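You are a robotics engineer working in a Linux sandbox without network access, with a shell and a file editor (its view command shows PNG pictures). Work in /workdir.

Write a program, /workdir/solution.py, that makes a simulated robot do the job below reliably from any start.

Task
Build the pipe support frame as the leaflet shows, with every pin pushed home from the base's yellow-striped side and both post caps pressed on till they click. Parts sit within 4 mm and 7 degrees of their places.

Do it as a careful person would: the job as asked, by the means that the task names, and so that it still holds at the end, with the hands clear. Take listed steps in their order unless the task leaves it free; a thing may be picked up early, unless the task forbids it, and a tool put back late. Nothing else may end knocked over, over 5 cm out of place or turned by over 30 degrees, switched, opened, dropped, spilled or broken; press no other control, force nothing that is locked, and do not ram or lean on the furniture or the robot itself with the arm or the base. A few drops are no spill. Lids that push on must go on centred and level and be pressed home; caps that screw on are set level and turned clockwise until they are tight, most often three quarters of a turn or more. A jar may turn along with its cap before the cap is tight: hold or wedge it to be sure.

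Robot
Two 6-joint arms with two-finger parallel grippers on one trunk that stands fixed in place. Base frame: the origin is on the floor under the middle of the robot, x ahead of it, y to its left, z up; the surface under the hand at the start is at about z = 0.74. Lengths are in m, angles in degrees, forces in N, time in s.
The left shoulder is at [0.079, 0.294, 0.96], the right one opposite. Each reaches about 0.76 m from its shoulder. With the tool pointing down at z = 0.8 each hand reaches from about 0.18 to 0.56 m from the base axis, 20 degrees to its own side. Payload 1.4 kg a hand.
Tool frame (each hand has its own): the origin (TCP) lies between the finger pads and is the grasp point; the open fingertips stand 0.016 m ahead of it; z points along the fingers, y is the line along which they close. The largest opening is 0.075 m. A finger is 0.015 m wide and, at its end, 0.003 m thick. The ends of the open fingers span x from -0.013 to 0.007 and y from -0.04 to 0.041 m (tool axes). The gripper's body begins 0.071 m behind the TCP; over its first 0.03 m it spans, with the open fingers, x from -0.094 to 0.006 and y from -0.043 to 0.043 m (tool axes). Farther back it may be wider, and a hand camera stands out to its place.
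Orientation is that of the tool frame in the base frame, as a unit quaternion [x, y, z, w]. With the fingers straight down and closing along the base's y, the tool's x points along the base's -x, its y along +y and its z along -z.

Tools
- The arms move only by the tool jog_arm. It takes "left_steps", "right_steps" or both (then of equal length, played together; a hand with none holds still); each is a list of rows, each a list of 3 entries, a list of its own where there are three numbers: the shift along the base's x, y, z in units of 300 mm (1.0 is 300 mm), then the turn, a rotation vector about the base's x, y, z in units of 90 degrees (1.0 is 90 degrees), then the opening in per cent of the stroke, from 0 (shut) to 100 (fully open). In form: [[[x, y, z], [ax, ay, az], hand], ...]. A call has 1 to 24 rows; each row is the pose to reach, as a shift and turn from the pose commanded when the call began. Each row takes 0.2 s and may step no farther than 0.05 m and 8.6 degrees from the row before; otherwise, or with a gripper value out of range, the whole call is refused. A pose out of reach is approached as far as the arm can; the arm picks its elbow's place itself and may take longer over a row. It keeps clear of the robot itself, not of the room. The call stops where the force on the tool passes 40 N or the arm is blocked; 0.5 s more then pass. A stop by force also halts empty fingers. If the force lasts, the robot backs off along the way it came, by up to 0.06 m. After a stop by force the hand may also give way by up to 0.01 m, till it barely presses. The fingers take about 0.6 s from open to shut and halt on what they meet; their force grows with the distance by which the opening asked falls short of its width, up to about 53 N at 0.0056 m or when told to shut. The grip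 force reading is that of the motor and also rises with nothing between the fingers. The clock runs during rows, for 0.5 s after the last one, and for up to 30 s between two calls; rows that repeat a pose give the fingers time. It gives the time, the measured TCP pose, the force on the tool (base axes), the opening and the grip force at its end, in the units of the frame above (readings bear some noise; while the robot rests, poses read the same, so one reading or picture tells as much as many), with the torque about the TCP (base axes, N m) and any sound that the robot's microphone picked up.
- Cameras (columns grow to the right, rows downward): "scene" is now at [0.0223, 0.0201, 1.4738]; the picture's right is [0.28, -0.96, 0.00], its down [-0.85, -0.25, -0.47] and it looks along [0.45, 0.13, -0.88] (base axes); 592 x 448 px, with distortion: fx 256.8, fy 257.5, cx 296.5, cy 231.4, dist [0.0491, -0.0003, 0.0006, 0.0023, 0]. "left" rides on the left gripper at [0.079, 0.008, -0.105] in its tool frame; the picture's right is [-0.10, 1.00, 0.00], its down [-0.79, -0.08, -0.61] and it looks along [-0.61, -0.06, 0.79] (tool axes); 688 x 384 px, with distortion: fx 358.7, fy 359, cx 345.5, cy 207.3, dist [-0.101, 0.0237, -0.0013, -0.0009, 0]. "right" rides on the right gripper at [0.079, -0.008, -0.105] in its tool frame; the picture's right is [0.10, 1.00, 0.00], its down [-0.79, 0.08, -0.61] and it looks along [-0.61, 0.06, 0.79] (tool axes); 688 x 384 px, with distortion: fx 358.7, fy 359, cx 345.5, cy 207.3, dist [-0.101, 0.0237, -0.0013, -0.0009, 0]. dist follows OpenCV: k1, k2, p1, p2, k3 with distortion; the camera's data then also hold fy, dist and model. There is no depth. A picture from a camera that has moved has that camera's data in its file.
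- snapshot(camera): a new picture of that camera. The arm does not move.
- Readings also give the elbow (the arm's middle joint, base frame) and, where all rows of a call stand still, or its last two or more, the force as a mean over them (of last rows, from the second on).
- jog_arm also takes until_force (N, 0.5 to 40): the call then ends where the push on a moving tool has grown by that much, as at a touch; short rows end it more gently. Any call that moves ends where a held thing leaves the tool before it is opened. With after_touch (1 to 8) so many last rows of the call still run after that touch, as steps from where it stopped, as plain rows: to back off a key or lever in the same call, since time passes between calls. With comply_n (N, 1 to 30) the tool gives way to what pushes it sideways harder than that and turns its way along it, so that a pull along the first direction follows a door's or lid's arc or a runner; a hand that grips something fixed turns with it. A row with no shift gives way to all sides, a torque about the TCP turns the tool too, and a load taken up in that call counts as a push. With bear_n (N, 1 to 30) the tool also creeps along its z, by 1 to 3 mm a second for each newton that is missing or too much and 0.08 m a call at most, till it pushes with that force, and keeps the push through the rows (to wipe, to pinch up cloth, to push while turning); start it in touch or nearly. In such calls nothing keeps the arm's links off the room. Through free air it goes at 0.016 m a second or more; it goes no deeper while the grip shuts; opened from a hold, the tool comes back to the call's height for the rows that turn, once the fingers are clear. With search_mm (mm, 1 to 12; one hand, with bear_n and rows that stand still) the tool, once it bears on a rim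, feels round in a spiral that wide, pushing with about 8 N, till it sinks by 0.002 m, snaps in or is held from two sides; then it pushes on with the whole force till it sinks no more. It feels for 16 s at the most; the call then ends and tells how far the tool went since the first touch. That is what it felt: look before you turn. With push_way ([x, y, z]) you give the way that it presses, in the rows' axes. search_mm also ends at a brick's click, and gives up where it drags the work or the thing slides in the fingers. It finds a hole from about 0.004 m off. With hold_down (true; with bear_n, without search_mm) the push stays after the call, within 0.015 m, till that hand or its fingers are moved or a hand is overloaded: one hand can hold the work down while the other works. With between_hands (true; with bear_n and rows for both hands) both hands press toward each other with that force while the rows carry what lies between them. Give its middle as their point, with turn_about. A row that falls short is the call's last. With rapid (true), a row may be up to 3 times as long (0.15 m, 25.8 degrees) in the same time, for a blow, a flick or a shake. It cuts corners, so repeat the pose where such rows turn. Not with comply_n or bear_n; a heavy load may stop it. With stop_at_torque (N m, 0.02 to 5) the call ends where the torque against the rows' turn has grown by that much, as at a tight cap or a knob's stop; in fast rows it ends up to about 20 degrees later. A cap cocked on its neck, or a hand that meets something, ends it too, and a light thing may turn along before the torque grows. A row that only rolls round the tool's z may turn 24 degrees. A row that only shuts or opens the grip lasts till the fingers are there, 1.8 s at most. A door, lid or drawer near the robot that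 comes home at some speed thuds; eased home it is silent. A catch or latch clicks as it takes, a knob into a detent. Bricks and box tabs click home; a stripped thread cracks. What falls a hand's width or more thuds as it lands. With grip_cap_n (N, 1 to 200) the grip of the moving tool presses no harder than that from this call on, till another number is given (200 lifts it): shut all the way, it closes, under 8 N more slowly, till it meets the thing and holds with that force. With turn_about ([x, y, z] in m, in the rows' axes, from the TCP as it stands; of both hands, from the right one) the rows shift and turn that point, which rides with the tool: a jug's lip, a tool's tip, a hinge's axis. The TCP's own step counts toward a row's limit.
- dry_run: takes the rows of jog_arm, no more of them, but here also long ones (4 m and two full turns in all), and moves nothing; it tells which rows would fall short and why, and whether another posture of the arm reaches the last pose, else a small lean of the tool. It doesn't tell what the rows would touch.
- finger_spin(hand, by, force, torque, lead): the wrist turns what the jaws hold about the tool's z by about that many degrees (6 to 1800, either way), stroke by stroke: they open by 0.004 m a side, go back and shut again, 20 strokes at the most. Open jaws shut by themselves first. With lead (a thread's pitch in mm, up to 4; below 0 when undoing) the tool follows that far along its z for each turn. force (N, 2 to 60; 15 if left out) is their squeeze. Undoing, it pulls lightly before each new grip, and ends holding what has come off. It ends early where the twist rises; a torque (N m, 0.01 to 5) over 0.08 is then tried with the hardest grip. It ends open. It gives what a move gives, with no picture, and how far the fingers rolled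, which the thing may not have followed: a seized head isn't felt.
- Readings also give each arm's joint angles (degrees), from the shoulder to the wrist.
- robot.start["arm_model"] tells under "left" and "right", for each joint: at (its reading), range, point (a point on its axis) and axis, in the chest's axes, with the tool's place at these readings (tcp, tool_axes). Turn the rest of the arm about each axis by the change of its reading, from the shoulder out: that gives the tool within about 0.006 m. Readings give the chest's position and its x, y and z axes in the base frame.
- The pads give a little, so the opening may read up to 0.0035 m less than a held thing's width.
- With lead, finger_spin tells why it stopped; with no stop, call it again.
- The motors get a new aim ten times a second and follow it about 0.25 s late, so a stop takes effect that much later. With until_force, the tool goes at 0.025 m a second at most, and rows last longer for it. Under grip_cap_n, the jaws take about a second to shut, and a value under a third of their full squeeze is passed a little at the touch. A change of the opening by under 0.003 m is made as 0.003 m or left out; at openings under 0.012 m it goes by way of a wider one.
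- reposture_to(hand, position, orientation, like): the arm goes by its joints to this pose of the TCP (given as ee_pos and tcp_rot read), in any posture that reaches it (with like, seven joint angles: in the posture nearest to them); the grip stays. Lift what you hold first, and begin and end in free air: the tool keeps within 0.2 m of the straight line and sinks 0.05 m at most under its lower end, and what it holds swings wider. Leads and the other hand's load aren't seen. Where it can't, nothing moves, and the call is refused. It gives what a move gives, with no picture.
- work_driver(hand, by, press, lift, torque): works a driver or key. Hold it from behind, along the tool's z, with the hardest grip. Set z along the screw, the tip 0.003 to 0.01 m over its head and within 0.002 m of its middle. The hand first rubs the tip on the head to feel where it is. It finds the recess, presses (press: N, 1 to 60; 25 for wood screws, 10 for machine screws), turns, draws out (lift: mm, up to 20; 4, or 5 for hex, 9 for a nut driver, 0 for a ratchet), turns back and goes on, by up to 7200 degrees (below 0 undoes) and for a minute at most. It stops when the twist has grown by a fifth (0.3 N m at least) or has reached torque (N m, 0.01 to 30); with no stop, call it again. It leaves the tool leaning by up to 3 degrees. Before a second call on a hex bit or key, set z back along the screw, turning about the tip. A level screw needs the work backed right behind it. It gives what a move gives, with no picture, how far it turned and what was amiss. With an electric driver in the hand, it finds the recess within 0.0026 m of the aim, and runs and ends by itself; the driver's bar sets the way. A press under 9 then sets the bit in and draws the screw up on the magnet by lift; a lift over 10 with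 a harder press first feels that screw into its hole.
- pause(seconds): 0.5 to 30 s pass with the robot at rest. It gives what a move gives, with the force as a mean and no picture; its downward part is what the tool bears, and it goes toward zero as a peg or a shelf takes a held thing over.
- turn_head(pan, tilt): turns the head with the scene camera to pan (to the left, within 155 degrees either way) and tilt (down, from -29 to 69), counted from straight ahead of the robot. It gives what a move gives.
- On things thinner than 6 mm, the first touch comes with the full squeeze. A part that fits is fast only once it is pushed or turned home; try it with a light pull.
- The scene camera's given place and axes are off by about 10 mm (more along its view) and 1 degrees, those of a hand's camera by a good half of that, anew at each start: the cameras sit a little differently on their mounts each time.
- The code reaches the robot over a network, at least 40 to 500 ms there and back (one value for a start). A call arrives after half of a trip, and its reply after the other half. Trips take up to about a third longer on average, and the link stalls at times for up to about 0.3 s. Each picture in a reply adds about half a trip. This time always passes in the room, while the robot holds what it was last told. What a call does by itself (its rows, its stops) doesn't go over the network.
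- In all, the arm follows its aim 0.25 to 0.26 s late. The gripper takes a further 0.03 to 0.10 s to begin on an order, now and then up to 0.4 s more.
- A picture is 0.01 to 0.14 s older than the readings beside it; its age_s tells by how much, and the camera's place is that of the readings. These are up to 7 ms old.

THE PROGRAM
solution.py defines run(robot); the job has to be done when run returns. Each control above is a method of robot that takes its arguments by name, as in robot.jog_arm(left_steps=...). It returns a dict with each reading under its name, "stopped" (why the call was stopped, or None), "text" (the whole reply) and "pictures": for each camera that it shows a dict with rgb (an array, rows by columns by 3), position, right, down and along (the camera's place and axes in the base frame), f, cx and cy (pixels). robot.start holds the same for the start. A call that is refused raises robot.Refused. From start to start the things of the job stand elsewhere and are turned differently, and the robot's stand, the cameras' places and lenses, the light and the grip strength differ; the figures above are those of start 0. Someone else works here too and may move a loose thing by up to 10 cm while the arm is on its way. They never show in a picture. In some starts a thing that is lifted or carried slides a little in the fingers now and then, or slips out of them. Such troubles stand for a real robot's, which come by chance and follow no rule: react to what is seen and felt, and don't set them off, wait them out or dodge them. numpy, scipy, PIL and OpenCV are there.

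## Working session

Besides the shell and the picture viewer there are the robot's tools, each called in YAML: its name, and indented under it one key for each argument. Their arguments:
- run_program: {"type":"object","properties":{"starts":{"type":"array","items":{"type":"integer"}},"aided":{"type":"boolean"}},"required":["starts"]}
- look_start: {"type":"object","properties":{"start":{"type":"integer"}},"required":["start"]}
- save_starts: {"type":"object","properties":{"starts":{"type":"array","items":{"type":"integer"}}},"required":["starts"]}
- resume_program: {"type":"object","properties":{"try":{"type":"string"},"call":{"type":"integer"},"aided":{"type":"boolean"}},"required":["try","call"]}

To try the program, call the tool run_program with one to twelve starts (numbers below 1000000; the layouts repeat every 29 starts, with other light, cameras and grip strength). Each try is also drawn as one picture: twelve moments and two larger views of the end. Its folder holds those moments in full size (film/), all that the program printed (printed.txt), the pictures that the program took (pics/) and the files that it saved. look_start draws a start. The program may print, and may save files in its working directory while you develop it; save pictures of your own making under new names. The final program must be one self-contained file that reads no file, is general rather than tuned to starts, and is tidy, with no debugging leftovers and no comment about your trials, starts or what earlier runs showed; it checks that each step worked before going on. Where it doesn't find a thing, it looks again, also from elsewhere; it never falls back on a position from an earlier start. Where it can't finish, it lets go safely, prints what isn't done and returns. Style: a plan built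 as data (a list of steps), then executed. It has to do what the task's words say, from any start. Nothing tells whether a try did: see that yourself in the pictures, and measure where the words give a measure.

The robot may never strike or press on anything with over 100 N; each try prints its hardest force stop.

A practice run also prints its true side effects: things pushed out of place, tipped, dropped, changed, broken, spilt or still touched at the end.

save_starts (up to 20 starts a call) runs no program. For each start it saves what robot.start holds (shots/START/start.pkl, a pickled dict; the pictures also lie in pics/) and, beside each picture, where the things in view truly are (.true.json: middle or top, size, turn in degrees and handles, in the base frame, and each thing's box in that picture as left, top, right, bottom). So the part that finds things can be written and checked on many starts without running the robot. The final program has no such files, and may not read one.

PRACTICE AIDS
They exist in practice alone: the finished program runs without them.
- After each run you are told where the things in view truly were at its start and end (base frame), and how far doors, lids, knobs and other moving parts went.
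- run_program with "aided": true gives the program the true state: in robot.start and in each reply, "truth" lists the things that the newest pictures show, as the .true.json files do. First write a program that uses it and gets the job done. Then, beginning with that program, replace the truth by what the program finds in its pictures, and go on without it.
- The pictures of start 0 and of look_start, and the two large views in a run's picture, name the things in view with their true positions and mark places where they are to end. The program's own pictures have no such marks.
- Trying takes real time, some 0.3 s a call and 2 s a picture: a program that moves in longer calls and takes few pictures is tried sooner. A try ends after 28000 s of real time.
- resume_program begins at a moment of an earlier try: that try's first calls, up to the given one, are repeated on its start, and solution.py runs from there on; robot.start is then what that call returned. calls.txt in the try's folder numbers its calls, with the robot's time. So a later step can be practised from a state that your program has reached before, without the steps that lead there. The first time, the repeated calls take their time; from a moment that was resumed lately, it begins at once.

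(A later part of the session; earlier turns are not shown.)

```bash
cd /workdir; cat src/70_handle.py
```

```text
# ---------------------------------------------------------------- taking parts up and putting them down

ON_TABLE = spread((1, 1, 0.2), (0.05, 0.05, 1))
NUDGED = spread((25, 25, 0.3), (0.05, 0.05, 12))
GRIPPED = spread((1, 0.4, 1), (0.6, 1.2, 0.6))
SLID = spread((5, 0.5, 5), (1, 7, 1))


@dataclass
class Grasp:
    """A way to take a part: the indices are those of pick_costs."""
    cost: float
    arm: Arm
    part: Thing
    hold: int
    twin: int
    cant: int
    way: int


class Handler:
    def __init__(self, bench):
        self.bench, self.belief = bench, bench.belief
        self.work_area = []

    def picks(self, arm, part, place, chosen, but=()):
        """pick_costs for a part, were it to lie at place and some things not there. Holds that have failed cost more."""
        obstacles = self.bench.obstacles(arm, [part, *but], [(place, part.shape.bulk)], arms=False)
        grips = GRIPS[part.kind]
        costs, tools = pick_costs(arm, grips, place, obstacles, chosen), grips.twins @ grips.holds[:, None]
        for tool in (tool for hand, tool in part.tried if hand is arm):
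            costs += 2 * np.exp(-(((tools - tool) * [2, 2, 2, 40]) ** 2).sum(axis=(2, 3)))[..., None, None]
        return costs

    def choose(self, part, later, place=None, but=()):
        """The cheapest grasp of a part, given what each arm's holds cost later on, or None."""
        grasps = []
        for arm, costs in later.items():
            if np.isfinite(costs).any():
                total = self.picks(arm, part, self.bench.place(part) if place is None else place, np.isfinite(costs), but)
                total += (costs + GRIPS[part.kind].costs)[:, None, None, None]
                grasps.append(Grasp(total.min(), arm, part, *np.unravel_index(total.argmin(), total.shape)))
        return min((grasp for grasp in grasps if np.isfinite(grasp.cost)), key=lambda grasp: grasp.cost, default=None)

    def approach(self, grasp):
        """The tool's poses from the grasp outwards."""
        grips = GRIPS[grasp.part.kind]
        sweeps = pick_sweeps(self.bench.place(grasp.part), grips.holds[[grasp.hold]], grips)
        return sweeps[0, grasp.twin, grasp.cant, grasp.way]

    def confirm(self, arm, part):
        """Measures a part that is about to be taken, and makes sure that it still lies as the grasp was planned."""
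        before = self.bench.place(part)
        self.belief.loosen(part, in_axes(before, ON_TABLE))
        if not self.bench.look(arm, part, in_axes(before, NUDGED / (16 if part.kind == "pin" else 1))):
            part.credit = -1
            raise Setback(f"a {part.kind} isn't where it was")
        distance, angle = gap(before, self.bench.place(part))
        if distance > 0.01 or angle > 8:
            part.tried = []
            raise Setback(f"a {part.kind} has moved")

    def take(self, grasp):
        """Grips a part and lifts it."""
        arm, part, grips = grasp.arm, grasp.part, GRIPS[grasp.part.kind]
        self.bench.other(arm).park()
        part.tried.append((arm, grips.twins[grasp.twin] @ grips.holds[grasp.hold]))
        arm.opening = STROKE
        if arm.room(self.bench.obstacles(arm), arm.solve(self.approach(grasp)[3:]))[0] < 8 * MM:
            arm.set_grip(grips.widths[grasp.hold] + PLAY)
        arm.travel(self.approach(grasp)[3])
        self.confirm(arm, part)
        arm.opening = grips.widths[grasp.hold] + PLAY
        arm.glide(self.approach(grasp)[3])
        arm.glide(self.approach(grasp)[2])
        self.bench.measure(self.bench.snap(arm), part)
        arm.glide(self.approach(grasp)[1])
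        arm.settle(self.approach(grasp)[0], 0.8)
        off = step_between(self.approach(grasp)[0] @ pose(PAD), arm.tool @ pose(PAD))
        if np.linalg.norm(off[:3]) > 4 * MM:
            raise Setback(f"something keeps the fingers off a {part.kind}")
        arm.set_grip(0, touching=True)
        if abs(arm.width - grips.widths[grasp.hold]) > 5:
            raise Setback(f"the {part.kind} isn't between the fingers")
        hold = nudge(grips.holds[grasp.hold] @ pose(PAD), off * [1, 0, 1, 0, 1, 0]) @ pose(-PAD)
        self.bench.put(part, arm, inverse(hold), spread(0, 0))
        self.loosen_load(arm, GRIPPED * (4 if grasp.cant else 1))
        arm.glide(shift(z=0.02) @ arm.tool, 5)
        arm.withdraw()
        self.check_load(arm, [self.bench.snap(arm)])
        part.tried.pop()

    def about_pads(self, arm, cov):
        """A covariance of the load's pose in the fingers, given in tool axes about the pads, in the load's axes."""
        to_load = adjoint(inverse(self.belief.means[arm.load]) @ pose(PAD))
        return to_load @ cov @ to_load.T

    def loosen_load(self, arm, cov):
        self.belief.loosen(arm.load, self.about_pads(arm, cov))

    def check_load(self, arm, pictures):
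        """Measures how the load sits in the fingers, where it may have slid; gives whether it sits as it did."""
        if arm.width < 8:
            raise Setback(f"the {arm.load.kind} has slipped out")
        self.loosen_load(arm, SLID / 400)
        slid = self.bench.follow(pictures, arm.load, self.about_pads(arm, SLID))
        return any([self.bench.measure(picture, arm.load) for picture in pictures]) and not slid

    def spots(self, part, rest, avoid):
        """Free places for a part to rest in, by spot and turn; the spots nearest to it come first."""
        here = self.bench.place(part)[:3, 3]
        grid = np.array([(x, y, TABLE) for x in np.arange(0.21, 0.64, 0.02) for y in np.arange(-0.6, 0.6, 0.02)])
        grid = grid[np.argsort(np.linalg.norm(grid - here, axis=1))]
        places = shifts(grid)[:, None] @ np.array(turns_about(EZ, 8)) @ rest
        others = self.bench.bodies(thing for thing in self.bench.things if thing is not part)
        obstacles = Obstacles([(shift(0.03, 0, -0.05), ROOM[:1]), *self.bench.keep_out, *others, *avoid])
        corners = np.vstack([list(itertools.product(*limits)) for limits in part.shape.bulk])
        flat = places.reshape(-1, 4, 4)
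        free = self.bench.table_room(corners @ np.swapaxes(flat[:, :3, :3], 1, 2) + flat[:, None, :3, 3]).min(axis=1) > 0.012
        free[free] = obstacles.room([(flat[free], part.shape.skin, 0)]) > 0.022
        found, free = [], free.reshape(places.shape[:2])
        for i in np.flatnonzero(free.any(axis=1)):
            if all(np.linalg.norm(grid[i] - grid[j]) > 0.055 or (free[i] & ~free[j]).any() for j in found):
                found.append(i)
        return [places[i][free[i]] for i in found]

    def set_down(self, arm, place):
        """Puts the load down on the table."""
        part = arm.load
        arm.travel(shift(z=HOVER + 0.008) @ place @ inverse(self.belief.means[part]))
        self.check_load(arm, [self.bench.snap(arm)])
        goal = place @ inverse(self.belief.means[part])
        arm.glide(shift(z=0.008) @ goal)
        arm.probe(goal, -EZ, np.arange(4, -16, -2.5) * MM, [PAD])
        arm.set_grip(arm.width + 12)
        self.bench.put(part, None, place, in_axes(place, 4 * ON_TABLE))
        arm.withdraw()
        arm.set_grip(STROKE)
        self.bench.look(arm, part, in_axes(place, NUDGED / 9))

    def move(self, part, rests, suits=None, avoid=()):
        """Moves a part to the nearest free place that suits(place); gives whether there is one that a hand can do."""
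        grips, here = GRIPS[part.kind], self.bench.place(part)
        picks = {arm: self.picks(arm, part, here, grips.every).min(axis=(1, 2, 3)) + grips.costs for arm in self.bench.arms}
        arms = sorted((arm for arm in picks if np.isfinite(picks[arm].min())), key=lambda arm: picks[arm].min())
        for rest, more, arm in itertools.product(rests, (self.work_area, []), arms):
            obstacles = self.bench.obstacles(arm, [part], arms=False)
            for places in self.spots(part, rest, [*avoid, *more])[:40]:
                later = put_costs(arm, grips, places, -EZ, 0, obstacles, picks[arm] < picks[arm].min() + 5)
                totals = (later + picks[arm][:, None]).min(axis=0)
                for i in np.argsort(totals)[:4]:
                    if np.isfinite(totals[i]) and (suits is None or suits(places[i])):
                        self.take(self.choose(part, {arm: later[:, i]}))
                        self.set_down(arm, places[i])
                        return True
        return False

    def free(self, part):
        """Clears away what keeps the hands from a part; gives whether there was anything."""
        others = [other for other in self.bench.things if other.loose and other is not part]
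        any_hold = {arm: np.zeros(len(GRIPS[part.kind].holds)) for arm in self.bench.arms}
        grasp = not self.choose(part, any_hold) and self.choose(part, any_hold, but=others)
        room = grasp.arm.swept(self.approach(grasp)) if grasp else []
        return any(self.move(other, RESTS[other.kind][:2], avoid=room) for other in self.bench.loose_in(room) if other is not part)

    def clear(self, bodies, but=()):
        """Moves the loose parts, but for some, out of some boxes."""
        for _ in range(12):
            in_the_way = [part for part in self.bench.loose_in(bodies) if part not in but]
            if not in_the_way:
                return
            in_the_way.sort(key=lambda part: -np.ptp(part.shape.skin, axis=0).max())
            if not any(self.move(part, RESTS[part.kind][:2], avoid=bodies) for part in in_the_way):
                if not any(self.free(part) for part in in_the_way):
                    break
        raise Setback(f"a {in_the_way[0].kind} can't be moved out of the way")

    def lay_anew(self, parts, later):
        """Lays one of some parts so that a hold suits both there and later on, or else turns it or frees it."""
        rests = RESTS[parts[0].kind]
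        if not (any(self.move(part, rests, lambda place: self.choose(part, later, place)) for part in parts)
                or any(self.move(part, rests, lambda place: gap(place, self.bench.place(part))[1] > 80) for part in parts)
                or any(self.free(part) for part in parts)):
            raise Setback(f"no {parts[0].kind} can be taken")

    def unload(self, arm):
        """Puts down what the hand holds, in any way that it can rest."""
        part, hold = arm.load, inverse(self.belief.means[arm.load])
        obstacles = self.bench.obstacles(arm)
        for rest, avoid in itertools.product(RESTS[part.kind], (self.work_area, [])):
            for places in self.spots(part, rest, avoid):
                places = (places[:, None] @ GRIPS[part.kind].twins).reshape(-1, 4, 4)
                costs = arm.rate(put_sweeps(places, -EZ, 0, hold[None])[0], obstacles, arm.width + 10, least=0)
                if np.isfinite(costs.min()):
                    return self.set_down(arm, places[costs.argmin()])
        raise Setback(f"no place to put the {part.kind} down")
```

```bash
cd /workdir; cat src/60_grips.py; cat src/55_bench.py
```

```text
# ---------------------------------------------------------------- ways to hold the parts, and their places

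PAD = np.array([-1, 0, 6]) * MM
FINGERTIP = np.array([1, 0, 16]) * MM


class Grips:
    """The ways to hold or push a kind of part: the tool's poses in its axes, its widths there (mm) and their costs.

    Each way comes from a spot (point in mm, turn of the jaws, width, cost) and a lean about the line
    along which the jaws close. The twins are the turns that leave the part looking the same.
    """

    def __init__(self, spots, leans, best_lean, twins, cants=(0,), contact=PAD):
        ways = [(pose(np.array(point) * MM) @ tool_turn(turn, lean) @ pose(-contact), width,
                 cost + min(((abs(lean) - best_lean) / 50) ** 2, 2)) for point, turn, width, cost in spots for lean in leans]
        self.holds, self.widths, self.costs = map(np.array, zip(*ways))
        self.twins, self.cants = np.array(twins), np.array(cants)
        self.every = np.ones(len(ways), bool)


def turns_about(axis, count):
    return [spin(axis, 360 * i / count) for i in range(count)]


CANTS = 0, -9, 9, -18, 18
ALL_ROUND = *range(-165, -60, 15), *range(-60, 61, 10), *range(75, 181, 15)
GRIPS = {
    "post": Grips([((0, 0, z), 0, 30, cost) for z, cost in ((168, 0), (148, 0), (117, 0.2), (85, 0.5))],
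                  ALL_ROUND, 20, turns_about(EZ, 4), CANTS),
    "bar": Grips([((x, 0, 18), 0, 30, (x / 35) ** 2) for x in (-58, -40, -30, -15, 15, 30, 40, 58)],
                 range(-40, 41, 8), 0, turns_about(EZ, 2), CANTS),
    "pin": Grips([((-33, 0, 5), 0, 18, 0), ((-36, 0, 5), 0, 18, 0.5), ((-34, 0, 7.5), 0, 18, 1), ((-30, 0, 7.5), 180, 18, 1)],
                 (-30, -20, -10, 0, 10, *range(20, 51, 5)), 35, turns_about(EX, 36)),
    "cradle": Grips([((0, 0, 20), 0, 39, 0), ((0, 0, 27), 90, 44, 0.3)], ALL_ROUND, 10, turns_about(EZ, 2), CANTS),
    "cap": Grips([((0, 0, 18), 0, 36, 0)], ALL_ROUND, 10, turns_about(EZ, 4), CANTS),
}
PUSHES = {
    "post": Grips([((0, 0, POST_LENGTH), 0, 24, 0)], range(-20, 21, 10), 0, turns_about(EZ, 4), contact=FINGERTIP),
    "bar": Grips([((x, 0, BAR_HEIGHT), 0, 12, abs(x) / 10) for x in (-30, -15, 15, 30)], range(-30, 31, 10), 0,
                 turns_about(EZ, 2), contact=FINGERTIP),
    "pin": Grips([((-PIN_TIP - 2, 0, 0), 0, 0, 0)], range(30, 76, 5), 55, turns_about(EX, 36), contact=FINGERTIP),
    "cradle": Grips([((0, 0, 22), 0, 0, 0)], range(-30, 31, 10), 0, turns_about(EZ, 4), contact=FINGERTIP),
    "cap": Grips([((0, 0, CAP_HEIGHT), 0, 0, 0)], range(-20, 21, 5), 0, turns_about(EZ, 24), contact=FINGERTIP),
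}
# How each kind can lie on the table; the first is the one from which it is built in.
RESTS = {
    "post": [np.eye(4), shift(-0.095, 0, 0.015) @ spin(EY, 90)],
    "bar": [np.eye(4), shift(0, 0.015, 0.02) @ spin(EX, 90)],
    "pin": [shift(z=0.0069) @ spin(EY, 5.6)],
    "cradle": [np.eye(4), shift(z=0.03) @ spin(EX, 180), shift(0, 0.015, 0.0195) @ spin(EX, 90),
               shift(-0.015, 0, 0.022) @ spin(EY, 90)],
    "cap": [np.eye(4), shift(z=0.023) @ spin(EX, 180), shift(-0.012, 0, 0.018) @ spin(EY, 90)],
}


@dataclass(eq=False)
class Slot:
    """A part's place in the base's axes. It slides in by `travel` (m) along `way`, led by the parts in `led_by`."""
    name: str
    kind: str
    place: np.ndarray
    way: np.ndarray
    travel: float
    led_by: tuple = ()
    part: Thing = None


def post_slot(side):
    return Slot(f"{SIDES[side]} post", "post", shift(side * POST_X * MM, 0, PLATE * MM), -EZ, (SOCKET_TOP - PLATE) * MM)


def pin_slot(post, hole):
    in_socket = PLATE + hole < SOCKET_TOP
    face = SOCKET_HALF if in_socket else POST_HALF
    place = post.place @ shift(0, (-face - PIN_SHOULDER) * MM, hole * MM) @ spin(EZ, 90)
    return Slot(f"pin at {hole} mm in the {post.name}", "pin", place, EY, (PIN_TIP - PIN_SHOULDER) * MM,
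                () if in_socket else (post,))


def bar_slot(name, posts, hole):
    return Slot(f"{name} crossbar", "bar", shift(z=(PLATE + hole + HOLE) * MM), -EZ, (POST_LENGTH - hole - HOLE) * MM, posts)


def cradle_slot(bar):
    place = bar.place @ shift(z=(BAR_HEIGHT - CRADLE_LEGS) * MM)
    return Slot(f"cradle on the {bar.name}", "cradle", place, -EZ, CRADLE_LEGS * MM, (bar,))


def cap_slot(post):
    place = post.place @ shift(z=(POST_LENGTH - CAP_PLUG) * MM)
    return Slot(f"cap on the {post.name}", "cap", place, -EZ, CAP_PLUG * MM, (post,))


SIDES = {-1: "left", 1: "right"}


def leaflet_slots():
    """The places in the order in which the leaflet fills them."""
    posts = tuple(post_slot(side) for side in SIDES)
    lower, upper = (bar_slot(name, posts, hole) for name, hole in zip(("lower", "upper"), RINGED_HOLES))
    return [*posts,
            *(pin_slot(post, POST_HOLES[0]) for post in posts),
            *(pin_slot(post, RINGED_HOLES[0]) for post in posts),
            lower,
            cradle_slot(lower),
            *(pin_slot(post, RINGED_HOLES[1]) for post in posts),
            upper,
            cradle_slot(upper),
            *(cap_slot(post) for post in posts)]


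HOVER = 0.012
PLAY = 14


def by_width(grips, chosen, rate):
    """Costs for the chosen ways to hold, rated in groups of one width; inf for the others."""
    costs = None
    for width in np.unique(grips.widths[chosen]):
        group = np.flatnonzero(chosen & (grips.widths == width))
        found = rate(grips.holds[group], width)
        costs = np.full((len(chosen), *found.shape[1:]), np.inf) if costs is None else costs
        costs[group] = found
    return costs


def pick_sweeps(place, holds, grips):
    """Tool poses up from a part at place, by hold, twin, cant, way out and distance."""
    tools = place @ grips.twins @ holds[:, None]
    axes = unit(np.cross(tools[..., :3, 1], EZ))
    turns = Rotation.from_rotvec((axes[:, :, None] * grips.cants[:, None] * DEG).reshape(-1, 3)).as_matrix()
    canted = np.repeat(tools[:, :, None], len(grips.cants), axis=2).reshape(-1, 4, 4) @ pose(PAD)
    canted[:, :3, :3] = turns @ canted[:, :3, :3]
    return ways_out(canted @ pose(-PAD), 0.05).reshape(*tools.shape[:2], len(grips.cants), 3, 4, 4, 4)


def pick_costs(arm, grips, place, obstacles, chosen):
    """What it costs to take a part from place, by hold, twin, cant and way in."""
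    def rate(holds, width):
        sweeps = pick_sweeps(place, holds, grips)
        cost = np.full(sweeps.shape[:4], np.inf)
        jaws = sweeps[:, :, 0, 0, 0, 2, :3]
        live = (np.abs(jaws[..., 1]) < (0.3 if len(grips.twins) > 4 else 0.72)) & (jaws[..., 2] < 0.1)
        if live.any():
            cost[live] = arm.rate(sweeps[live].reshape(-1, 4, 4, 4), obstacles, width + PLAY).reshape(-1, *cost.shape[2:])
        return cost + (8 * jaws[..., 1, None, None]) ** 2 + (grips.cants[:, None] / 9.0) ** 2

    return by_width(grips, chosen, rate)


def put_sweeps(goals, way, travel, holds):
    """Tool poses from a part's goals back out of its place, by hold, goal and distance."""
    backs = shifts(-way * np.r_[np.linspace(0, travel, 2 + int(travel / 0.03)), travel + HOVER][:, None])
    return backs @ (goals @ holds[:, None])[:, :, None]


def put_costs(arm, grips, goals, way, travel, obstacles, chosen):
    """What it costs to bring a part to each of some goals, by hold and goal."""
    def rate(holds, width):
        sweeps = put_sweeps(goals, way, travel, holds)
        return arm.rate(sweeps.reshape(-1, *sweeps.shape[2:]), obstacles, width + 8).reshape(sweeps.shape[:2])

    return by_width(grips, chosen, rate)


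# ---------------------------------------------------------------- the bench: things, arms and cameras

FIT_FLOOR = spread(0.3, 0.1)
MOUNT_DOUBT = spread((5, 4, 6), 0.6)
SUPPORT = {"base": 0.5, "post": 0.5, "bar": 0.5, "pin": 0.5, "cradle": 0.55, "cap": 0.55, "rack": 0.4, "holder": 0.4,
           "leaflet": 0.5}


def size_of(cov):
    """How far off, in m, a point some 2 cm from a pose's origin may be."""
    return np.sqrt(np.diag(cov) @ [1, 1, 1, 4e-4, 4e-4, 4e-4] / 3)


class Thing:
    """A thing on the bench. The belief holds its pose in its parent's axes: an arm's, the base's, or the room's.

    Its credit is 1 once it has been seen from close by, and falls below 0 when it is missed.
    """

    def __init__(self, kind):
        self.kind, self.shape, self.parent, self.credit = kind, SHAPES[kind], None, 0
        self.tried = []

    @property
    def loose(self):
        return self.parent is None and self.kind in GRIPS


class Bench:
    def __init__(self, robot):
        self.robot, self.belief, self.rng = robot, Belief(), np.random.default_rng(0)
        self.things, self.keep_out, self.caution, self.clicked = [], [], 1.6, False
        self.arms = [Arm(self, "left", 1), Arm(self, "right", -1)]
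        self.lenses = {arm.name: Picture(robot.start["pictures"][arm.name], arm) for arm in self.arms}
        self.table_edges = None
        self.belief.set("scene", np.eye(4), spread((6, 6, 11), 0.9))
        for arm in self.arms:
            arm.take_in(robot.start)
            arm.command = arm.joints
            near_enough = Fit(arm.reading, np.diag([1 / 0.007 ** 2] * 3 + [0] * 3))
            self.belief.learn(arm.guess(), near_enough, FIT_FLOOR)

    def other(self, arm):
        return self.arms[arm is self.arms[0]]

    def of_kind(self, kind):
        return [thing for thing in self.things if thing.kind == kind]

    def guess(self, thing):
        if isinstance(thing, Arm):
            return thing.guess()
        return self.guess(thing.parent) @ self.belief[thing] if thing.parent else self.belief[thing]

    def place(self, thing):
        if isinstance(thing, Arm):
            return thing.tool
        return self.place(thing.parent) @ self.belief.means[thing] if thing.parent else self.belief.means[thing]

    def put(self, thing, parent, place, cov):
        """From now on the thing stands at place in its parent's axes."""
        for arm in self.arms:
            arm.load = thing if arm is parent else None if arm.load is thing else arm.load
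        thing.parent = parent
        self.belief.set(thing, place, cov)
        if thing not in self.things:
            self.things.append(thing)
        return thing

    def lose(self, thing):
        """Forgets a thing that is no longer where it was."""
        self.put(thing, None, np.eye(4), spread(0, 0))
        self.things.remove(thing)

    def bodies(self, things):
        return [(self.place(thing), thing.shape.bulk) for thing in things]

    def obstacles(self, arm=None, but=(), more=(), arms=True):
        """All that the arm has to keep clear of, but for some things, and with more bodies."""
        bodies = self.bodies(thing for thing in self.things if thing not in but and (not arm or thing.parent is not arm))
        others = self.other(arm).bodies() if arm and arms else []
        return Obstacles([(np.eye(4), ROOM), *self.keep_out, *bodies, *others, *more])

    def table_room(self, points):
        """How far inside the job's part of the table top some points lie."""
        return -(points[..., :2] @ self.table_edges[:, :2].T + self.table_edges[:, 2]).max(axis=-1)

    def gap_to_fixtures(self, thing, places):
        """The least room between a thing at some places and all that is not to be moved."""
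        fixtures = self.bodies(other for other in self.things if other.parent is None and not other.loose and other is not thing)
        return Obstacles(self.keep_out + fixtures).room([(places.reshape(-1, 4, 4), thing.shape.skin, 0)]).min()

    def loose_in(self, bodies):
        """The loose parts that lie in or close by some boxes."""
        obstacles = Obstacles(bodies)
        return [part for part in self.things
                if part.loose and obstacles.room([(self.place(part)[None], part.shape.skin, 0)])[0] < 0.012]

    def jog(self, paths, touching=False):
        """Leads arms through equally long runs of postures. Unless they are touching, their trims follow their lag."""
        for first in range(0, len(next(iter(paths.values()))), 22):
            pieces = {arm: path[first:first + 22] for arm, path in paths.items()}
            reply = self.robot.jog_arm(**{arm.name + "_steps": arm.rows(piece) for arm, piece in pieces.items()})
            self.clicked |= any(sound in str(reply.get("heard")) for sound in ("snap", "click"))
            for arm in self.arms:
                arm.take_in(reply)
            for arm, piece in pieces.items():
                arm.command = piece[-1] + arm.trim
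                if reply["stopped"] or any(key.startswith(arm.name + " hand out of reach") for key in reply):
                    arm.take_in(self.robot.pause(seconds=0.5))
                    arm.command, arm.trim = arm.joints, np.zeros(6)
                elif not touching:
                    way = unit((arm.readings(arm.command)[0] - arm.reading)[:3, 3])
                    arm.take_up_lag(free=arm.push(reply, way) < HELD_UP)
            if reply["stopped"]:
                raise Setback(reply["stopped"])
        return reply

    # ------------------------------------------------------------ seeing

    def snap(self, arm=None):
        """A picture by a hand's camera, or by the scene camera."""
        name = arm.name if arm else "scene"
        picture = self.lenses[name] = Picture(self.robot.snapshot(camera=name)["pictures"][name], arm)
        return picture

    def eye(self, picture):
        return picture.arm.camera() if picture.arm else self.belief.fixed(picture.given) @ self.belief["scene"]

    def screens(self, arm, but=()):
        """What may stand between the arm's camera and a thing, other than its own hand."""
        found = [(self.place(thing), thing.shape.solids, 0.8 * MM) for thing in self.things if thing not in but]
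        for other in self.arms:
            if other is not arm:
                limbs = other.bodies()[1:]
                found.append((other.tool, hand_solids(round(other.width)), 3 * MM))
                found += [(place, [Solid(list(itertools.product(*bulk[0])))], 0) for place, bulk in limbs]
        return found + [(np.eye(4), [STAND], 3 * MM)]

    def screen_off(self, picture, camera, screens, place, shape, slack=0.0):
        """Tells the picture which of the screens may hide a shape at place from a camera."""
        back = inverse(camera)
        picture.blockers = []
        if picture.arm:
            hand = inverse(self.belief.means[picture.arm, "camera"])
            picture.blockers.append((hand, hand_solids(round(picture.arm.width)), 1.2 * MM))
        target = apply(back @ place, shape.skin)
        seen = picture.project(target)
        low, high, far = seen.min(axis=0) - 8 - slack, seen.max(axis=0) + 8 + slack, target[:, 2].max()
        for where, solids, margin in screens:
            corners = apply(back @ where, np.vstack([solid.corners for solid in solids]))
            pixels = picture.project(corners)
            if corners[:, 2].min() < far and corners[:, 2].max() > 0 and (
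                    corners[:, 2].min() < 0.02 or ((pixels.max(axis=0) > low) & (pixels.min(axis=0) < high)).all()):
                picture.blockers.append((back @ where, solids, margin))

    def match(self, picture, thing, slack=0):
        """Fits a thing in a picture; slack is the covariance of a move that it may have made."""
        eye = self.eye(picture)
        guess = eye.inverse() @ self.guess(thing)
        self.screen_off(picture, eye.mean, self.screens(picture.arm, [thing]), self.place(thing), thing.shape, 40)
        return fit(picture, thing.shape, guess.mean, self.belief.doubt(guess) + FIT_FLOOR + slack)

    def measure(self, picture, thing):
        """Refines a thing's pose from a picture. Gives None if too little of it is in view, else whether it is there."""
        found = self.match(picture, thing)
        if found.points < 12:
            return None
        if found.support < SUPPORT[thing.kind] or found.surprise > 30:
            return False
        self.belief.learn(self.eye(picture).inverse() @ self.guess(thing), found, FIT_FLOOR)
        return True

    def follow(self, pictures, thing, slack):
        """Looks whether a thing has made a move of covariance slack, and if so takes that over. Gives whether it has."""
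        means, start = self.belief.means, self.belief.means[thing]
        options = [start @ inverse(self.place(thing)) @ self.eye(picture).mean @ self.match(picture, thing, slack).place
                   for picture in pictures]
        scores = []
        for option in (start, *options):
            means[thing] = option
            fits = [self.match(picture, thing, slack / 100) for picture in pictures]
            scores.append(np.mean([found.support * found.points / (found.points + 10) for found in fits]))
        best = int(np.argmax(scores[1:]))
        moved = scores[1 + best] > max(scores[0] + 0.08, SUPPORT[thing.kind] - 0.05)
        means[thing] = options[best] if moved else start
        if moved:
            self.belief.loosen(thing, slack / 10)
        return moved

    def measure_hand(self, arm, pictures):
        """Learns how the camera sits on the hand, from the two pictures in which the fingers show best."""
        fits = []
        for picture in pictures:
            picture.blockers = []
            fits.append(fit(picture, hand_shape(round(arm.width)), inverse(MOUNTS[arm.name]), MOUNT_DOUBT, 4))
        for found in sorted(fits, key=lambda found: found.support)[-2:]:
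            if found.support > 0.6:
                self.belief.learn(self.belief[arm, "camera"].inverse(), found, spread((0.7, 0.3, 1.2), 0.3))

    def look(self, arm, thing, slack, landmarks=()):
        """Takes a picture and measures a thing that may have moved by slack; gives whether it was seen."""
        picture = self.snap(arm)
        for landmark in landmarks:
            self.measure(picture, landmark)
        self.follow([picture], thing, slack)
        if self.measure(picture, thing):
            return True
        self.belief.loosen(thing, slack / 10)
        return bool(self.measure(picture, thing))

    def viewpoints(self, arm, point, distances, more=()):
        """Tool poses, free to take, from which the arm's camera has a point in the part that the fingers leave open."""
        mount = self.belief.means[arm, "camera"]
        yaws = np.arange(-100, 101, 25) - 25 * arm.side + self.rng.uniform(-12, 12)
        tools = np.array([pose(point) @ tool_turn(yaw, pitch) @ pose(-apply(mount, unit([0, -0.22, 1]) * distance))
                          for yaw in yaws for pitch in (-15, 0, 15, 30, 45) for distance in distances])
        margin = self.caution * 0.018
        cost = arm.rate(tools[:, None], self.obstacles(arm, more=more), STROKE, least=margin, ample=margin + 0.01)
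        return tools[np.isfinite(cost)]

    def best_view(self, arm, point, things, wanted, more=()):
        """The tool pose from which a look at the things leaves least doubt about the wanted guesses."""
        tools = self.viewpoints(arm, point, (0.17, 0.23, 0.31), more)
        tools = tools[self.rng.permutation(len(tools))[:36]]
        picture, mount = self.lenses[arm.name], self.belief.means[arm, "camera"]
        guesses = [self.guess(thing) for thing in things]
        screens = [self.screens(arm, [thing]) for thing in things]
        here, best = arm.joints, (np.inf, None)
        for tool, joints in zip(tools, arm.solve(tools)):
            arm.joints = joints
            eye = arm.camera().inverse()
            arm.joints = here
            slopes, noises = [], []
            for thing, guess, screen in zip(things, guesses, screens):
                self.screen_off(picture, tool @ mount, screen, guess.mean, thing.shape)
                outline = Outline(picture, thing.shape, (eye @ guess).mean)
                if len(outline.at) >= 20:
                    jacobian = outline.jacobian()
                    slopes.append((eye @ guess).slope)
                    noises.append(np.linalg.inv((jacobian.T * outline.weight) @ jacobian + np.eye(6)) + FIT_FLOOR)
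            if slopes:
                left = [self.belief.doubt_after(guess, np.vstack(slopes), block_diag(*noises)) for guess in wanted]
                score = max(map(size_of, left)) * (1 + 0.3 * np.linalg.norm((joints - here) * LEVERS))
                best = min(best, (score, tool), key=lambda pair: pair[0])
        return best[1]
```

```bash
cd /workdir; cat src/50_arm.py src/45_space.py
```

```text
# ---------------------------------------------------------------- an arm

class Setback(Exception):
    """A step didn't go as planned; it may be tried again."""


WOBBLE = spread(0.6, 0.1)
MARGIN = 0.025
HELD_UP = 8
TRUNK = Obstacles([(np.eye(4), ROOM[:3]), (np.eye(4), SHOULDERS)])


class Arm:
    """One arm. Its poses are true ones: the belief holds the flaws by which its readings differ.

    The joints trail their command, so they are commanded past the posture that is wanted, by `trim`.
    """

    def __init__(self, bench, name, side):
        self.bench, self.belief, self.name, self.side = bench, bench.belief, name, side
        rest = rest_frames(side)
        self.links = np.array([rest[0], *(inverse(rest[:-1]) @ rest[1:])])
        self.limbs = [(joint, apply(inverse(rest[joint]) @ shift(y=0.3 * side), beads(a, b, 0.7 * radius) * MM), radius * MM)
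                      for joint, a, b, radius in LIMBS]
        self.upper_arm = Obstacles([(inverse(rest[1]) @ shift(y=0.3 * side), UPPER_ARM)])
        self.reading = self.joints = self.command = self.width = self.load = self.retreat = None
        self.trim, self.trail = np.zeros(6), np.zeros((0, 6))
        self.opening = STROKE
        self.parking = shift(0.16, 0.5 * side, 1.0) @ tool_turn(60 * side, 10)
        self.belief.set((self, 0), np.eye(4), spread(14, (1, 1, 0.6)))
        for joint, offset in enumerate((0.7, 0.7, 3.5, 3, 3), start=1):
            self.belief.set((self, joint), np.eye(4), spread(0.6, (0.1, 0.1, offset)))
        self.belief.set((self, "wobble"), np.eye(4), WOBBLE)
        self.belief.set((self, "camera"), MOUNTS[name], spread((3.5, 3.5, 7), 0.6))

    def take_in(self, reply):
        self.reading = pose(reply[self.name + "_ee_pos"], Rotation.from_quat(reply[self.name + "_tcp_rot"]).as_matrix())
        self.width = reply[self.name + "_width"] / MM
        before, self.joints = self.joints, joints_for(self.side, self.reading[None])[0]
        if before is not None:
            self.belief.fade((self, "wobble"), np.exp(-np.linalg.norm(self.joints - before) / 15), WOBBLE)

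    def guess(self):
        """The tool's pose."""
        guess = self.belief.fixed(np.eye(4))
        for joint, angle in enumerate(self.joints - REST):
            guess = guess @ self.links[joint] @ self.belief[self, joint] @ spin(EZ, angle)
        return guess @ self.belief[self, "wobble"] @ self.links[6]

    def camera(self):
        return self.guess() @ self.belief[self, "camera"]

    def frames(self, joints):
        means = self.belief.means
        flawed = [self.links[joint] @ means[self, joint] for joint in range(6)]
        return chain(flawed + [means[self, "wobble"] @ self.links[6]], joints)

    @property
    def tool(self):
        return self.frames(self.joints)[0, 6]

    def readings(self, joints):
        return chain(self.links, joints)[:, 6]

    def solve(self, tools):
        """The joint readings at which the tool truly takes these poses."""
        shape, tools = tools.shape[:-2], tools.reshape(-1, 4, 4)
        joints = joints_for(self.side, tools)
        for _ in range(5):
            joints = joints_for(self.side, self.readings(joints) @ inverse(self.frames(joints)[:, 6]) @ tools)
        return joints.reshape(*shape, 6)

    def clouds(self, frames, opening, laden):
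        """The arm, its hand and its load for some of its frames, as Obstacles.room takes them."""
        clouds = [(frames[:, joint], points, radius) for joint, points, radius in self.limbs]
        clouds.append((frames[:, 6], hand_skin(opening or max(self.width, self.opening)), 0))
        if self.load and laden:
            clouds.append((frames[:, 6] @ self.belief.means[self.load], self.load.shape.skin, 0))
        return clouds

    def room(self, obstacles, joints, opening=None, laden=True):
        """The free room round the arm at these postures. Its controller keeps the hand off the robot as it is read."""
        true, as_read = self.frames(joints), chain(self.links, joints)
        return np.min([obstacles.room(self.clouds(true, opening, laden)), self.room_from_robot(true, opening, laden),
                       3 * (self.room_from_robot(as_read, opening, False) - 4 * MM)], axis=0)

    def room_from_robot(self, frames, opening, laden):
        hand, back = self.clouds(frames, opening, laden)[4:], inverse(frames[:, 1])
        return np.minimum(TRUNK.room(hand), self.upper_arm.room([(back @ frame, *balls) for frame, *balls in hand]))

    def bodies(self, joints=None):
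        """The arm and its hand as boxes, as Obstacles takes them."""
        frames = self.frames(self.joints if joints is None else joints)[0]
        bodies = [(frames[6], hand_shape(round(self.width)).bulk)]
        for joint, points, radius in self.limbs:
            along = points[-1] - points[0]
            turn = Rotation.align_vectors([along], [EZ])[0].as_matrix()
            bulk = [(-radius, radius), (-radius, radius), (-radius, np.linalg.norm(along) + radius)]
            bodies.append((frames[joint] @ pose(points[0], turn), np.array([bulk])))
        return bodies

    def swept(self, tools):
        """The boxes that the arm and its hand take up at some tool poses."""
        return [body for joints in self.solve(tools) for body in self.bodies(joints)]

    def rate(self, sweeps, obstacles, opening=None, least=2.5 * MM, ample=10 * MM, laden=False):
        """What each of some runs of tool poses costs in nearness to obstacles and joint limits; inf if it can't be."""
        joints = joints_for(self.side, sweeps.reshape(-1, 4, 4)).reshape(*sweeps.shape[:2], 6)
        likely = joint_slack(joints).min(axis=1) > -12
        if likely.any():
            joints[likely] = self.solve(sweeps[likely])
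        slack = joint_slack(joints).min(axis=1)
        cost, reached = np.full(len(sweeps), np.inf), slack > 3
        if reached.any():
            room = self.room(obstacles, joints[reached].reshape(-1, 6), opening, laden)
            room = room.reshape(reached.sum(), -1).min(axis=1)
            tight = np.clip((ample - room) / (ample - least), 0, None)
            cost[reached] = np.where(room > least, 3 * tight ** 2 + np.clip(1.5 - slack[reached] / 8, 0, None) ** 2, np.inf)
        return cost

    def rows(self, postures):
        """jog_arm's rows that lead through these postures."""
        start, readings = self.readings(self.command)[0], self.readings(postures + self.trim)
        turns = Rotation.from_matrix(readings[:, :3, :3] @ start[:3, :3].T).as_rotvec() / (90 * DEG)
        moves = (readings[:, :3, 3] - start[:3, 3]) / 0.3
        return [[move.tolist(), turn.tolist(), 100 * self.opening / STROKE] for move, turn in zip(moves, turns)]

    @property
    def wanted(self):
        return self.command - self.trim

    def take_up_lag(self, free):
        """Trims the command by the joints' lag. In free air, more lag than friction makes is put down to the controller."""
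        lag = self.command - self.joints
        self.trim = np.clip(lag, -FREE_LAG, FREE_LAG)
        if free:
            self.trim = np.where(np.abs(lag) > FREE_LAG, 0.3 * self.trim, lag)
            self.command = self.joints + self.trim

    def swing(self, goal, touching=False, rows=1):
        """Straight in joint angles to a posture."""
        for count in itertools.count(rows):
            postures = np.linspace(self.wanted, goal, count + 1)
            path = self.readings(postures)
            if all(distance < 0.03 and angle < 6.5 for distance, angle in map(gap, path, path[1:])):
                return self.bench.jog({self: postures[1:]}, touching)

    def glide(self, goal, pace=10, touching=False):
        """In a straight line to a pose, at pace mm a row."""
        postures = self.solve(line_between(self.frames(self.wanted)[0, 6], goal, pace, 4))
        if joint_slack(postures[-1]) < min(0.5, joint_slack(self.joints)):
            raise Setback(f"the {self.name} hand can't reach")
        return self.bench.jog({self: postures}, touching)

    def torques(self, posture, point, force):
        axes = self.frames(posture)[0, :6]
        return np.cross(axes[:, :3, 2], point - axes[:, :3, 3]) @ force

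    def push(self, reply, way):
        """The force (N) with which the hand pushes along `way`, as a reply reads."""
        return -np.dot(reply[self.name + "_wrist_force"], way)

    def lean(self, tool, point, force):
        """Bears on what the hand touches at point with a force (N), so that the joints' give leaves the tool's pose."""
        posture = self.solve(tool)
        return self.swing(posture + self.torques(posture, point, force) / STIFFNESS, touching=True, rows=3)

    def settle(self, goal, within=0.6):
        """Glides to a pose again and again till the joints' friction lets the tool rest within so many mm."""
        for _ in range(6):
            distance, angle = gap(self.tool, goal)
            if distance < within * MM and angle < 0.7 * within:
                break
            self.glide(goal)

    def short_of(self, goal, way, points):
        """How far the hindmost of some points (tool axes) lies short of its place with the tool at goal."""
        return ((apply(goal, points) - apply(self.tool, points)) @ way).max()

    def run_up(self, goal, way, short):
        """Comes along `way` in small steps till it is short of goal by so much, and tries again till it is dead on line."""
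        for _ in range(3):
            for back in (7, 4.5, 2, 0):
                mark = pose(-way * (short + back * MM)) @ goal
                self.glide(mark, 4)
            if np.linalg.norm(np.cross((mark - self.tool)[:3, 3], way)) < 0.6 * MM:
                break

    def probe(self, goal, way, marks, points):
        """Goes along `way` through marks (m short of goal) till something holds it up; gives how far short it stays."""
        levers = self.torques(self.joints, self.tool[:3, 3], way)
        lag = np.clip(HELD_UP * (levers ** 2 / STIFFNESS).sum() * DEG, 2 * MM, 4 * MM)
        for mark in marks:
            push = self.push(self.glide(pose(-way * mark) @ goal, 4, touching=True), way)
            short = self.short_of(goal, way, points)
            if short - mark > lag or push > 2 * HELD_UP and short - mark > MM:
                self.glide(pose(-way * (short - lag / 3)) @ goal, 4, touching=True)
                break
        return short

    def back_out(self):
        """Goes straight back to where the hand was last free."""
        goal, self.retreat = self.retreat, None
        self.glide(goal, 6, touching=True)

    def travel(self, goal, more=()):
        """To a pose, on a way that keeps clear of everything known, and of more boxes."""
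        ends = np.array([self.joints, self.solve(goal)])
        if joint_slack(ends[1]) < 1:
            raise Setback(f"the {self.name} hand can't reach")
        obstacles = self.bench.obstacles(self, more=more)
        rooms = self.room(obstacles, ends)
        if rooms[1] < -3 * MM:
            raise Setback(f"the {self.name} hand has no room")
        tools = np.array([self.tool, goal])
        raised = [shift(z=up) @ tool @ shift(z=-back) @ spin(EY, -pitch) for tool in tools
                  for up in (0, 0.04, 0.1, 0.16) for back in (0, 0.05, 0.1) for pitch in (0, 25)]
        trails = [way_out(end, partial(self.room, obstacles), self.bench.rng) for end in ends]
        hints = np.vstack([self.solve(np.array(raised)), self.solve(self.parking)[None], *trails, self.trail[-30:]])
        for margin in self.bench.caution * MARGIN * np.array([1, 0.6, 0.35, 0.2, 0.2, 0.15]):
            def spare(joints):
                away = np.linalg.norm((joints[:, None] - ends) * LEVERS, axis=2)
                needed = np.minimum(rooms - 0.3 * np.abs(rooms) - 0.5 * MM + 4 * margin * away, margin).min(axis=1)
                return self.room(obstacles, joints) - needed

            route = find_route(*ends, hints, spare, self.bench.rng)
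            if route is not None:
                self.trail = np.vstack([self.trail, ends[0], route])
                for corner in route:
                    self.swing(corner)
                    self.take_up_lag(free=True)
                    if gap(self.tool, self.frames(corner)[0, 6])[0] > 0.015:
                        raise Setback(f"the {self.name} hand stops short")
                return
        raise Setback(f"the {self.name} hand finds no free way")

    @property
    def parked(self):
        return gap(self.tool, self.parking)[0] < 0.03

    def park(self):
        """Takes the hand out of the other's way and out of the scene camera's view of the table."""
        if not self.parked:
            self.travel(self.parking)

    def withdraw(self):
        """Backs the hand straight off whatever lies between or before its fingers."""
        obstacles = self.bench.obstacles(self)
        for length in (0.06, 0.04, 0.02):
            sweeps = ways_out(self.tool[None], length)[0, :, 1:]
            cost = self.rate(sweeps, obstacles, least=-4 * MM, ample=20 * MM, laden=True)
            if np.isfinite(cost.min()):
                self.glide(sweeps[cost.argmin(), -1])
                return

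    def set_grip(self, opening, touching=False):
        self.opening = min(opening, STROKE)
        self.swing(self.wanted, touching, rows=4)


def ways_out(tools, length):
    """For each tool pose, three straight runs away from it: backwards, upwards and between the two."""
    back = -tools[:, None, :3, 2]
    ways = unit(back + np.array([0, 1, 100])[:, None] * EZ)
    return shifts(ways[:, :, None] * np.array([0, 0.25, 0.55, 1])[:, None] * length) @ tools[:, None, None]


# ---------------------------------------------------------------- keeping clear

FAR = 0.05


class Obstacles:
    """Boxes, given as pairs of a pose and the limits of some boxes in its axes."""

    def __init__(self, bodies):
        bodies = [(np.eye(4), np.zeros((0, 3, 2))), *bodies]
        self.into = np.concatenate([inverse(place @ shifts(bulk.mean(axis=2))) for place, bulk in bodies])[:, :3]
        self.halves = np.concatenate([np.diff(bulk)[..., 0] / 2 for _, bulk in bodies])

    @staticmethod
    def _depth(local, halves):
        over = np.abs(local) - halves
        return np.sqrt((np.maximum(over, 0) ** 2).sum(axis=-2)) + np.minimum(over.max(axis=-2), 0)

    def room(self, clouds):
        """The least distance (FAR at most) for each posture of some clouds: (frames, points, radius)."""
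        least = np.full(len(clouds[0][0]), FAR)
        for frames, points, radius in clouds:
            middle = (points.min(axis=0) + points.max(axis=0)) / 2
            reach = np.linalg.norm(points - middle, axis=1).max() + radius + FAR
            near = self._depth(self.into @ (frames @ np.r_[middle, 1]).T, self.halves[..., None]) < reach
            points = np.vstack([points.T, np.ones(len(points))]).astype(np.float32)
            boxes, postures = np.nonzero(near)
            for first in range(0, len(boxes), 500):
                b, p = boxes[first:first + 500], postures[first:first + 500]
                local = (self.into[b] @ frames[p]).astype(np.float32) @ points
                depth = self._depth(local, self.halves[b, :, None].astype(np.float32))
                np.minimum.at(least, p, depth.min(axis=1) - radius)
        return least


def joint_line(a, b, pitch):
    """Postures from a to b, both included, between which no part of the arm moves much over pitch."""
    return np.linspace(a, b, 2 + int(np.linalg.norm((b - a) * LEVERS) / pitch))


def way_out(posture, room, rng):
    """A trail of postures that leads from a tight place to where there is more room(postures)."""
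    trail, best = [posture], room(posture[None])[0]
    for step in np.geomspace(0.004, 0.02, 12):
        if best > 0.03:
            break
        near = trail[-1] + step * unit(rng.normal(size=(40, 6))) / LEVERS
        rooms = np.where(joint_slack(near) > 1, room(near), -1)
        if rooms.max() > best:
            trail, best = trail + [near[rooms.argmax()]], rooms.max()
    return np.array(trail)


def find_route(start, goal, hints, spare, rng):
    """Corners of a short path in joint angles along which spare(postures) stays positive, or None.

    Where a leg turns out to be barred, all legs that pass close by that spot become dearer.
    """
    if spare(joint_line(start, goal, 0.01)).min() > 0:
        return [goal]
    along = np.clip(rng.uniform(-0.4, 1.4, size=(400, 1)), 0, 1)
    nodes = np.vstack([hints, start + along * (goal - start)
                       + rng.normal(size=(400, 6)) * rng.choice([8, 16, 28], size=(400, 1))])
    nodes = nodes[joint_slack(nodes) > 1]
    nodes = np.vstack([start, goal, nodes[spare(nodes) > 0]])
    squares = (((nodes[:, None] - nodes) * LEVERS) ** 2).sum(axis=2) + 1e-9
    lengths, checked = squares ** 0.6 + 0.03, set()
    while len(checked) < 300:
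        distance, before = dijkstra(lengths, indices=1, return_predecessors=True)
        if np.isinf(distance[0]):
            return None
        route = [0]
        while route[-1] != 1:
            route.append(before[route[-1]])
        for a, b in zip(route, route[1:]):
            if (a, b) not in checked:
                checked.add((a, b))
                leg = joint_line(nodes[a], nodes[b], 0.01)
                spares = spare(leg)
                if spares.min() <= 0:
                    away = (((nodes - leg[spares.argmin()]) * LEVERS) ** 2).sum(axis=1)
                    ahead = (away[:, None] - away + squares) / 2
                    share = np.clip(ahead / squares, 0, 1)
                    lengths += 0.08 * np.exp(-(away[:, None] - 2 * share * ahead + share ** 2 * squares) / 0.07 ** 2)
                    lengths[a, b] = lengths[b, a] = np.inf
                    break
        else:
            return list(nodes[route[1:]])
    return None
```

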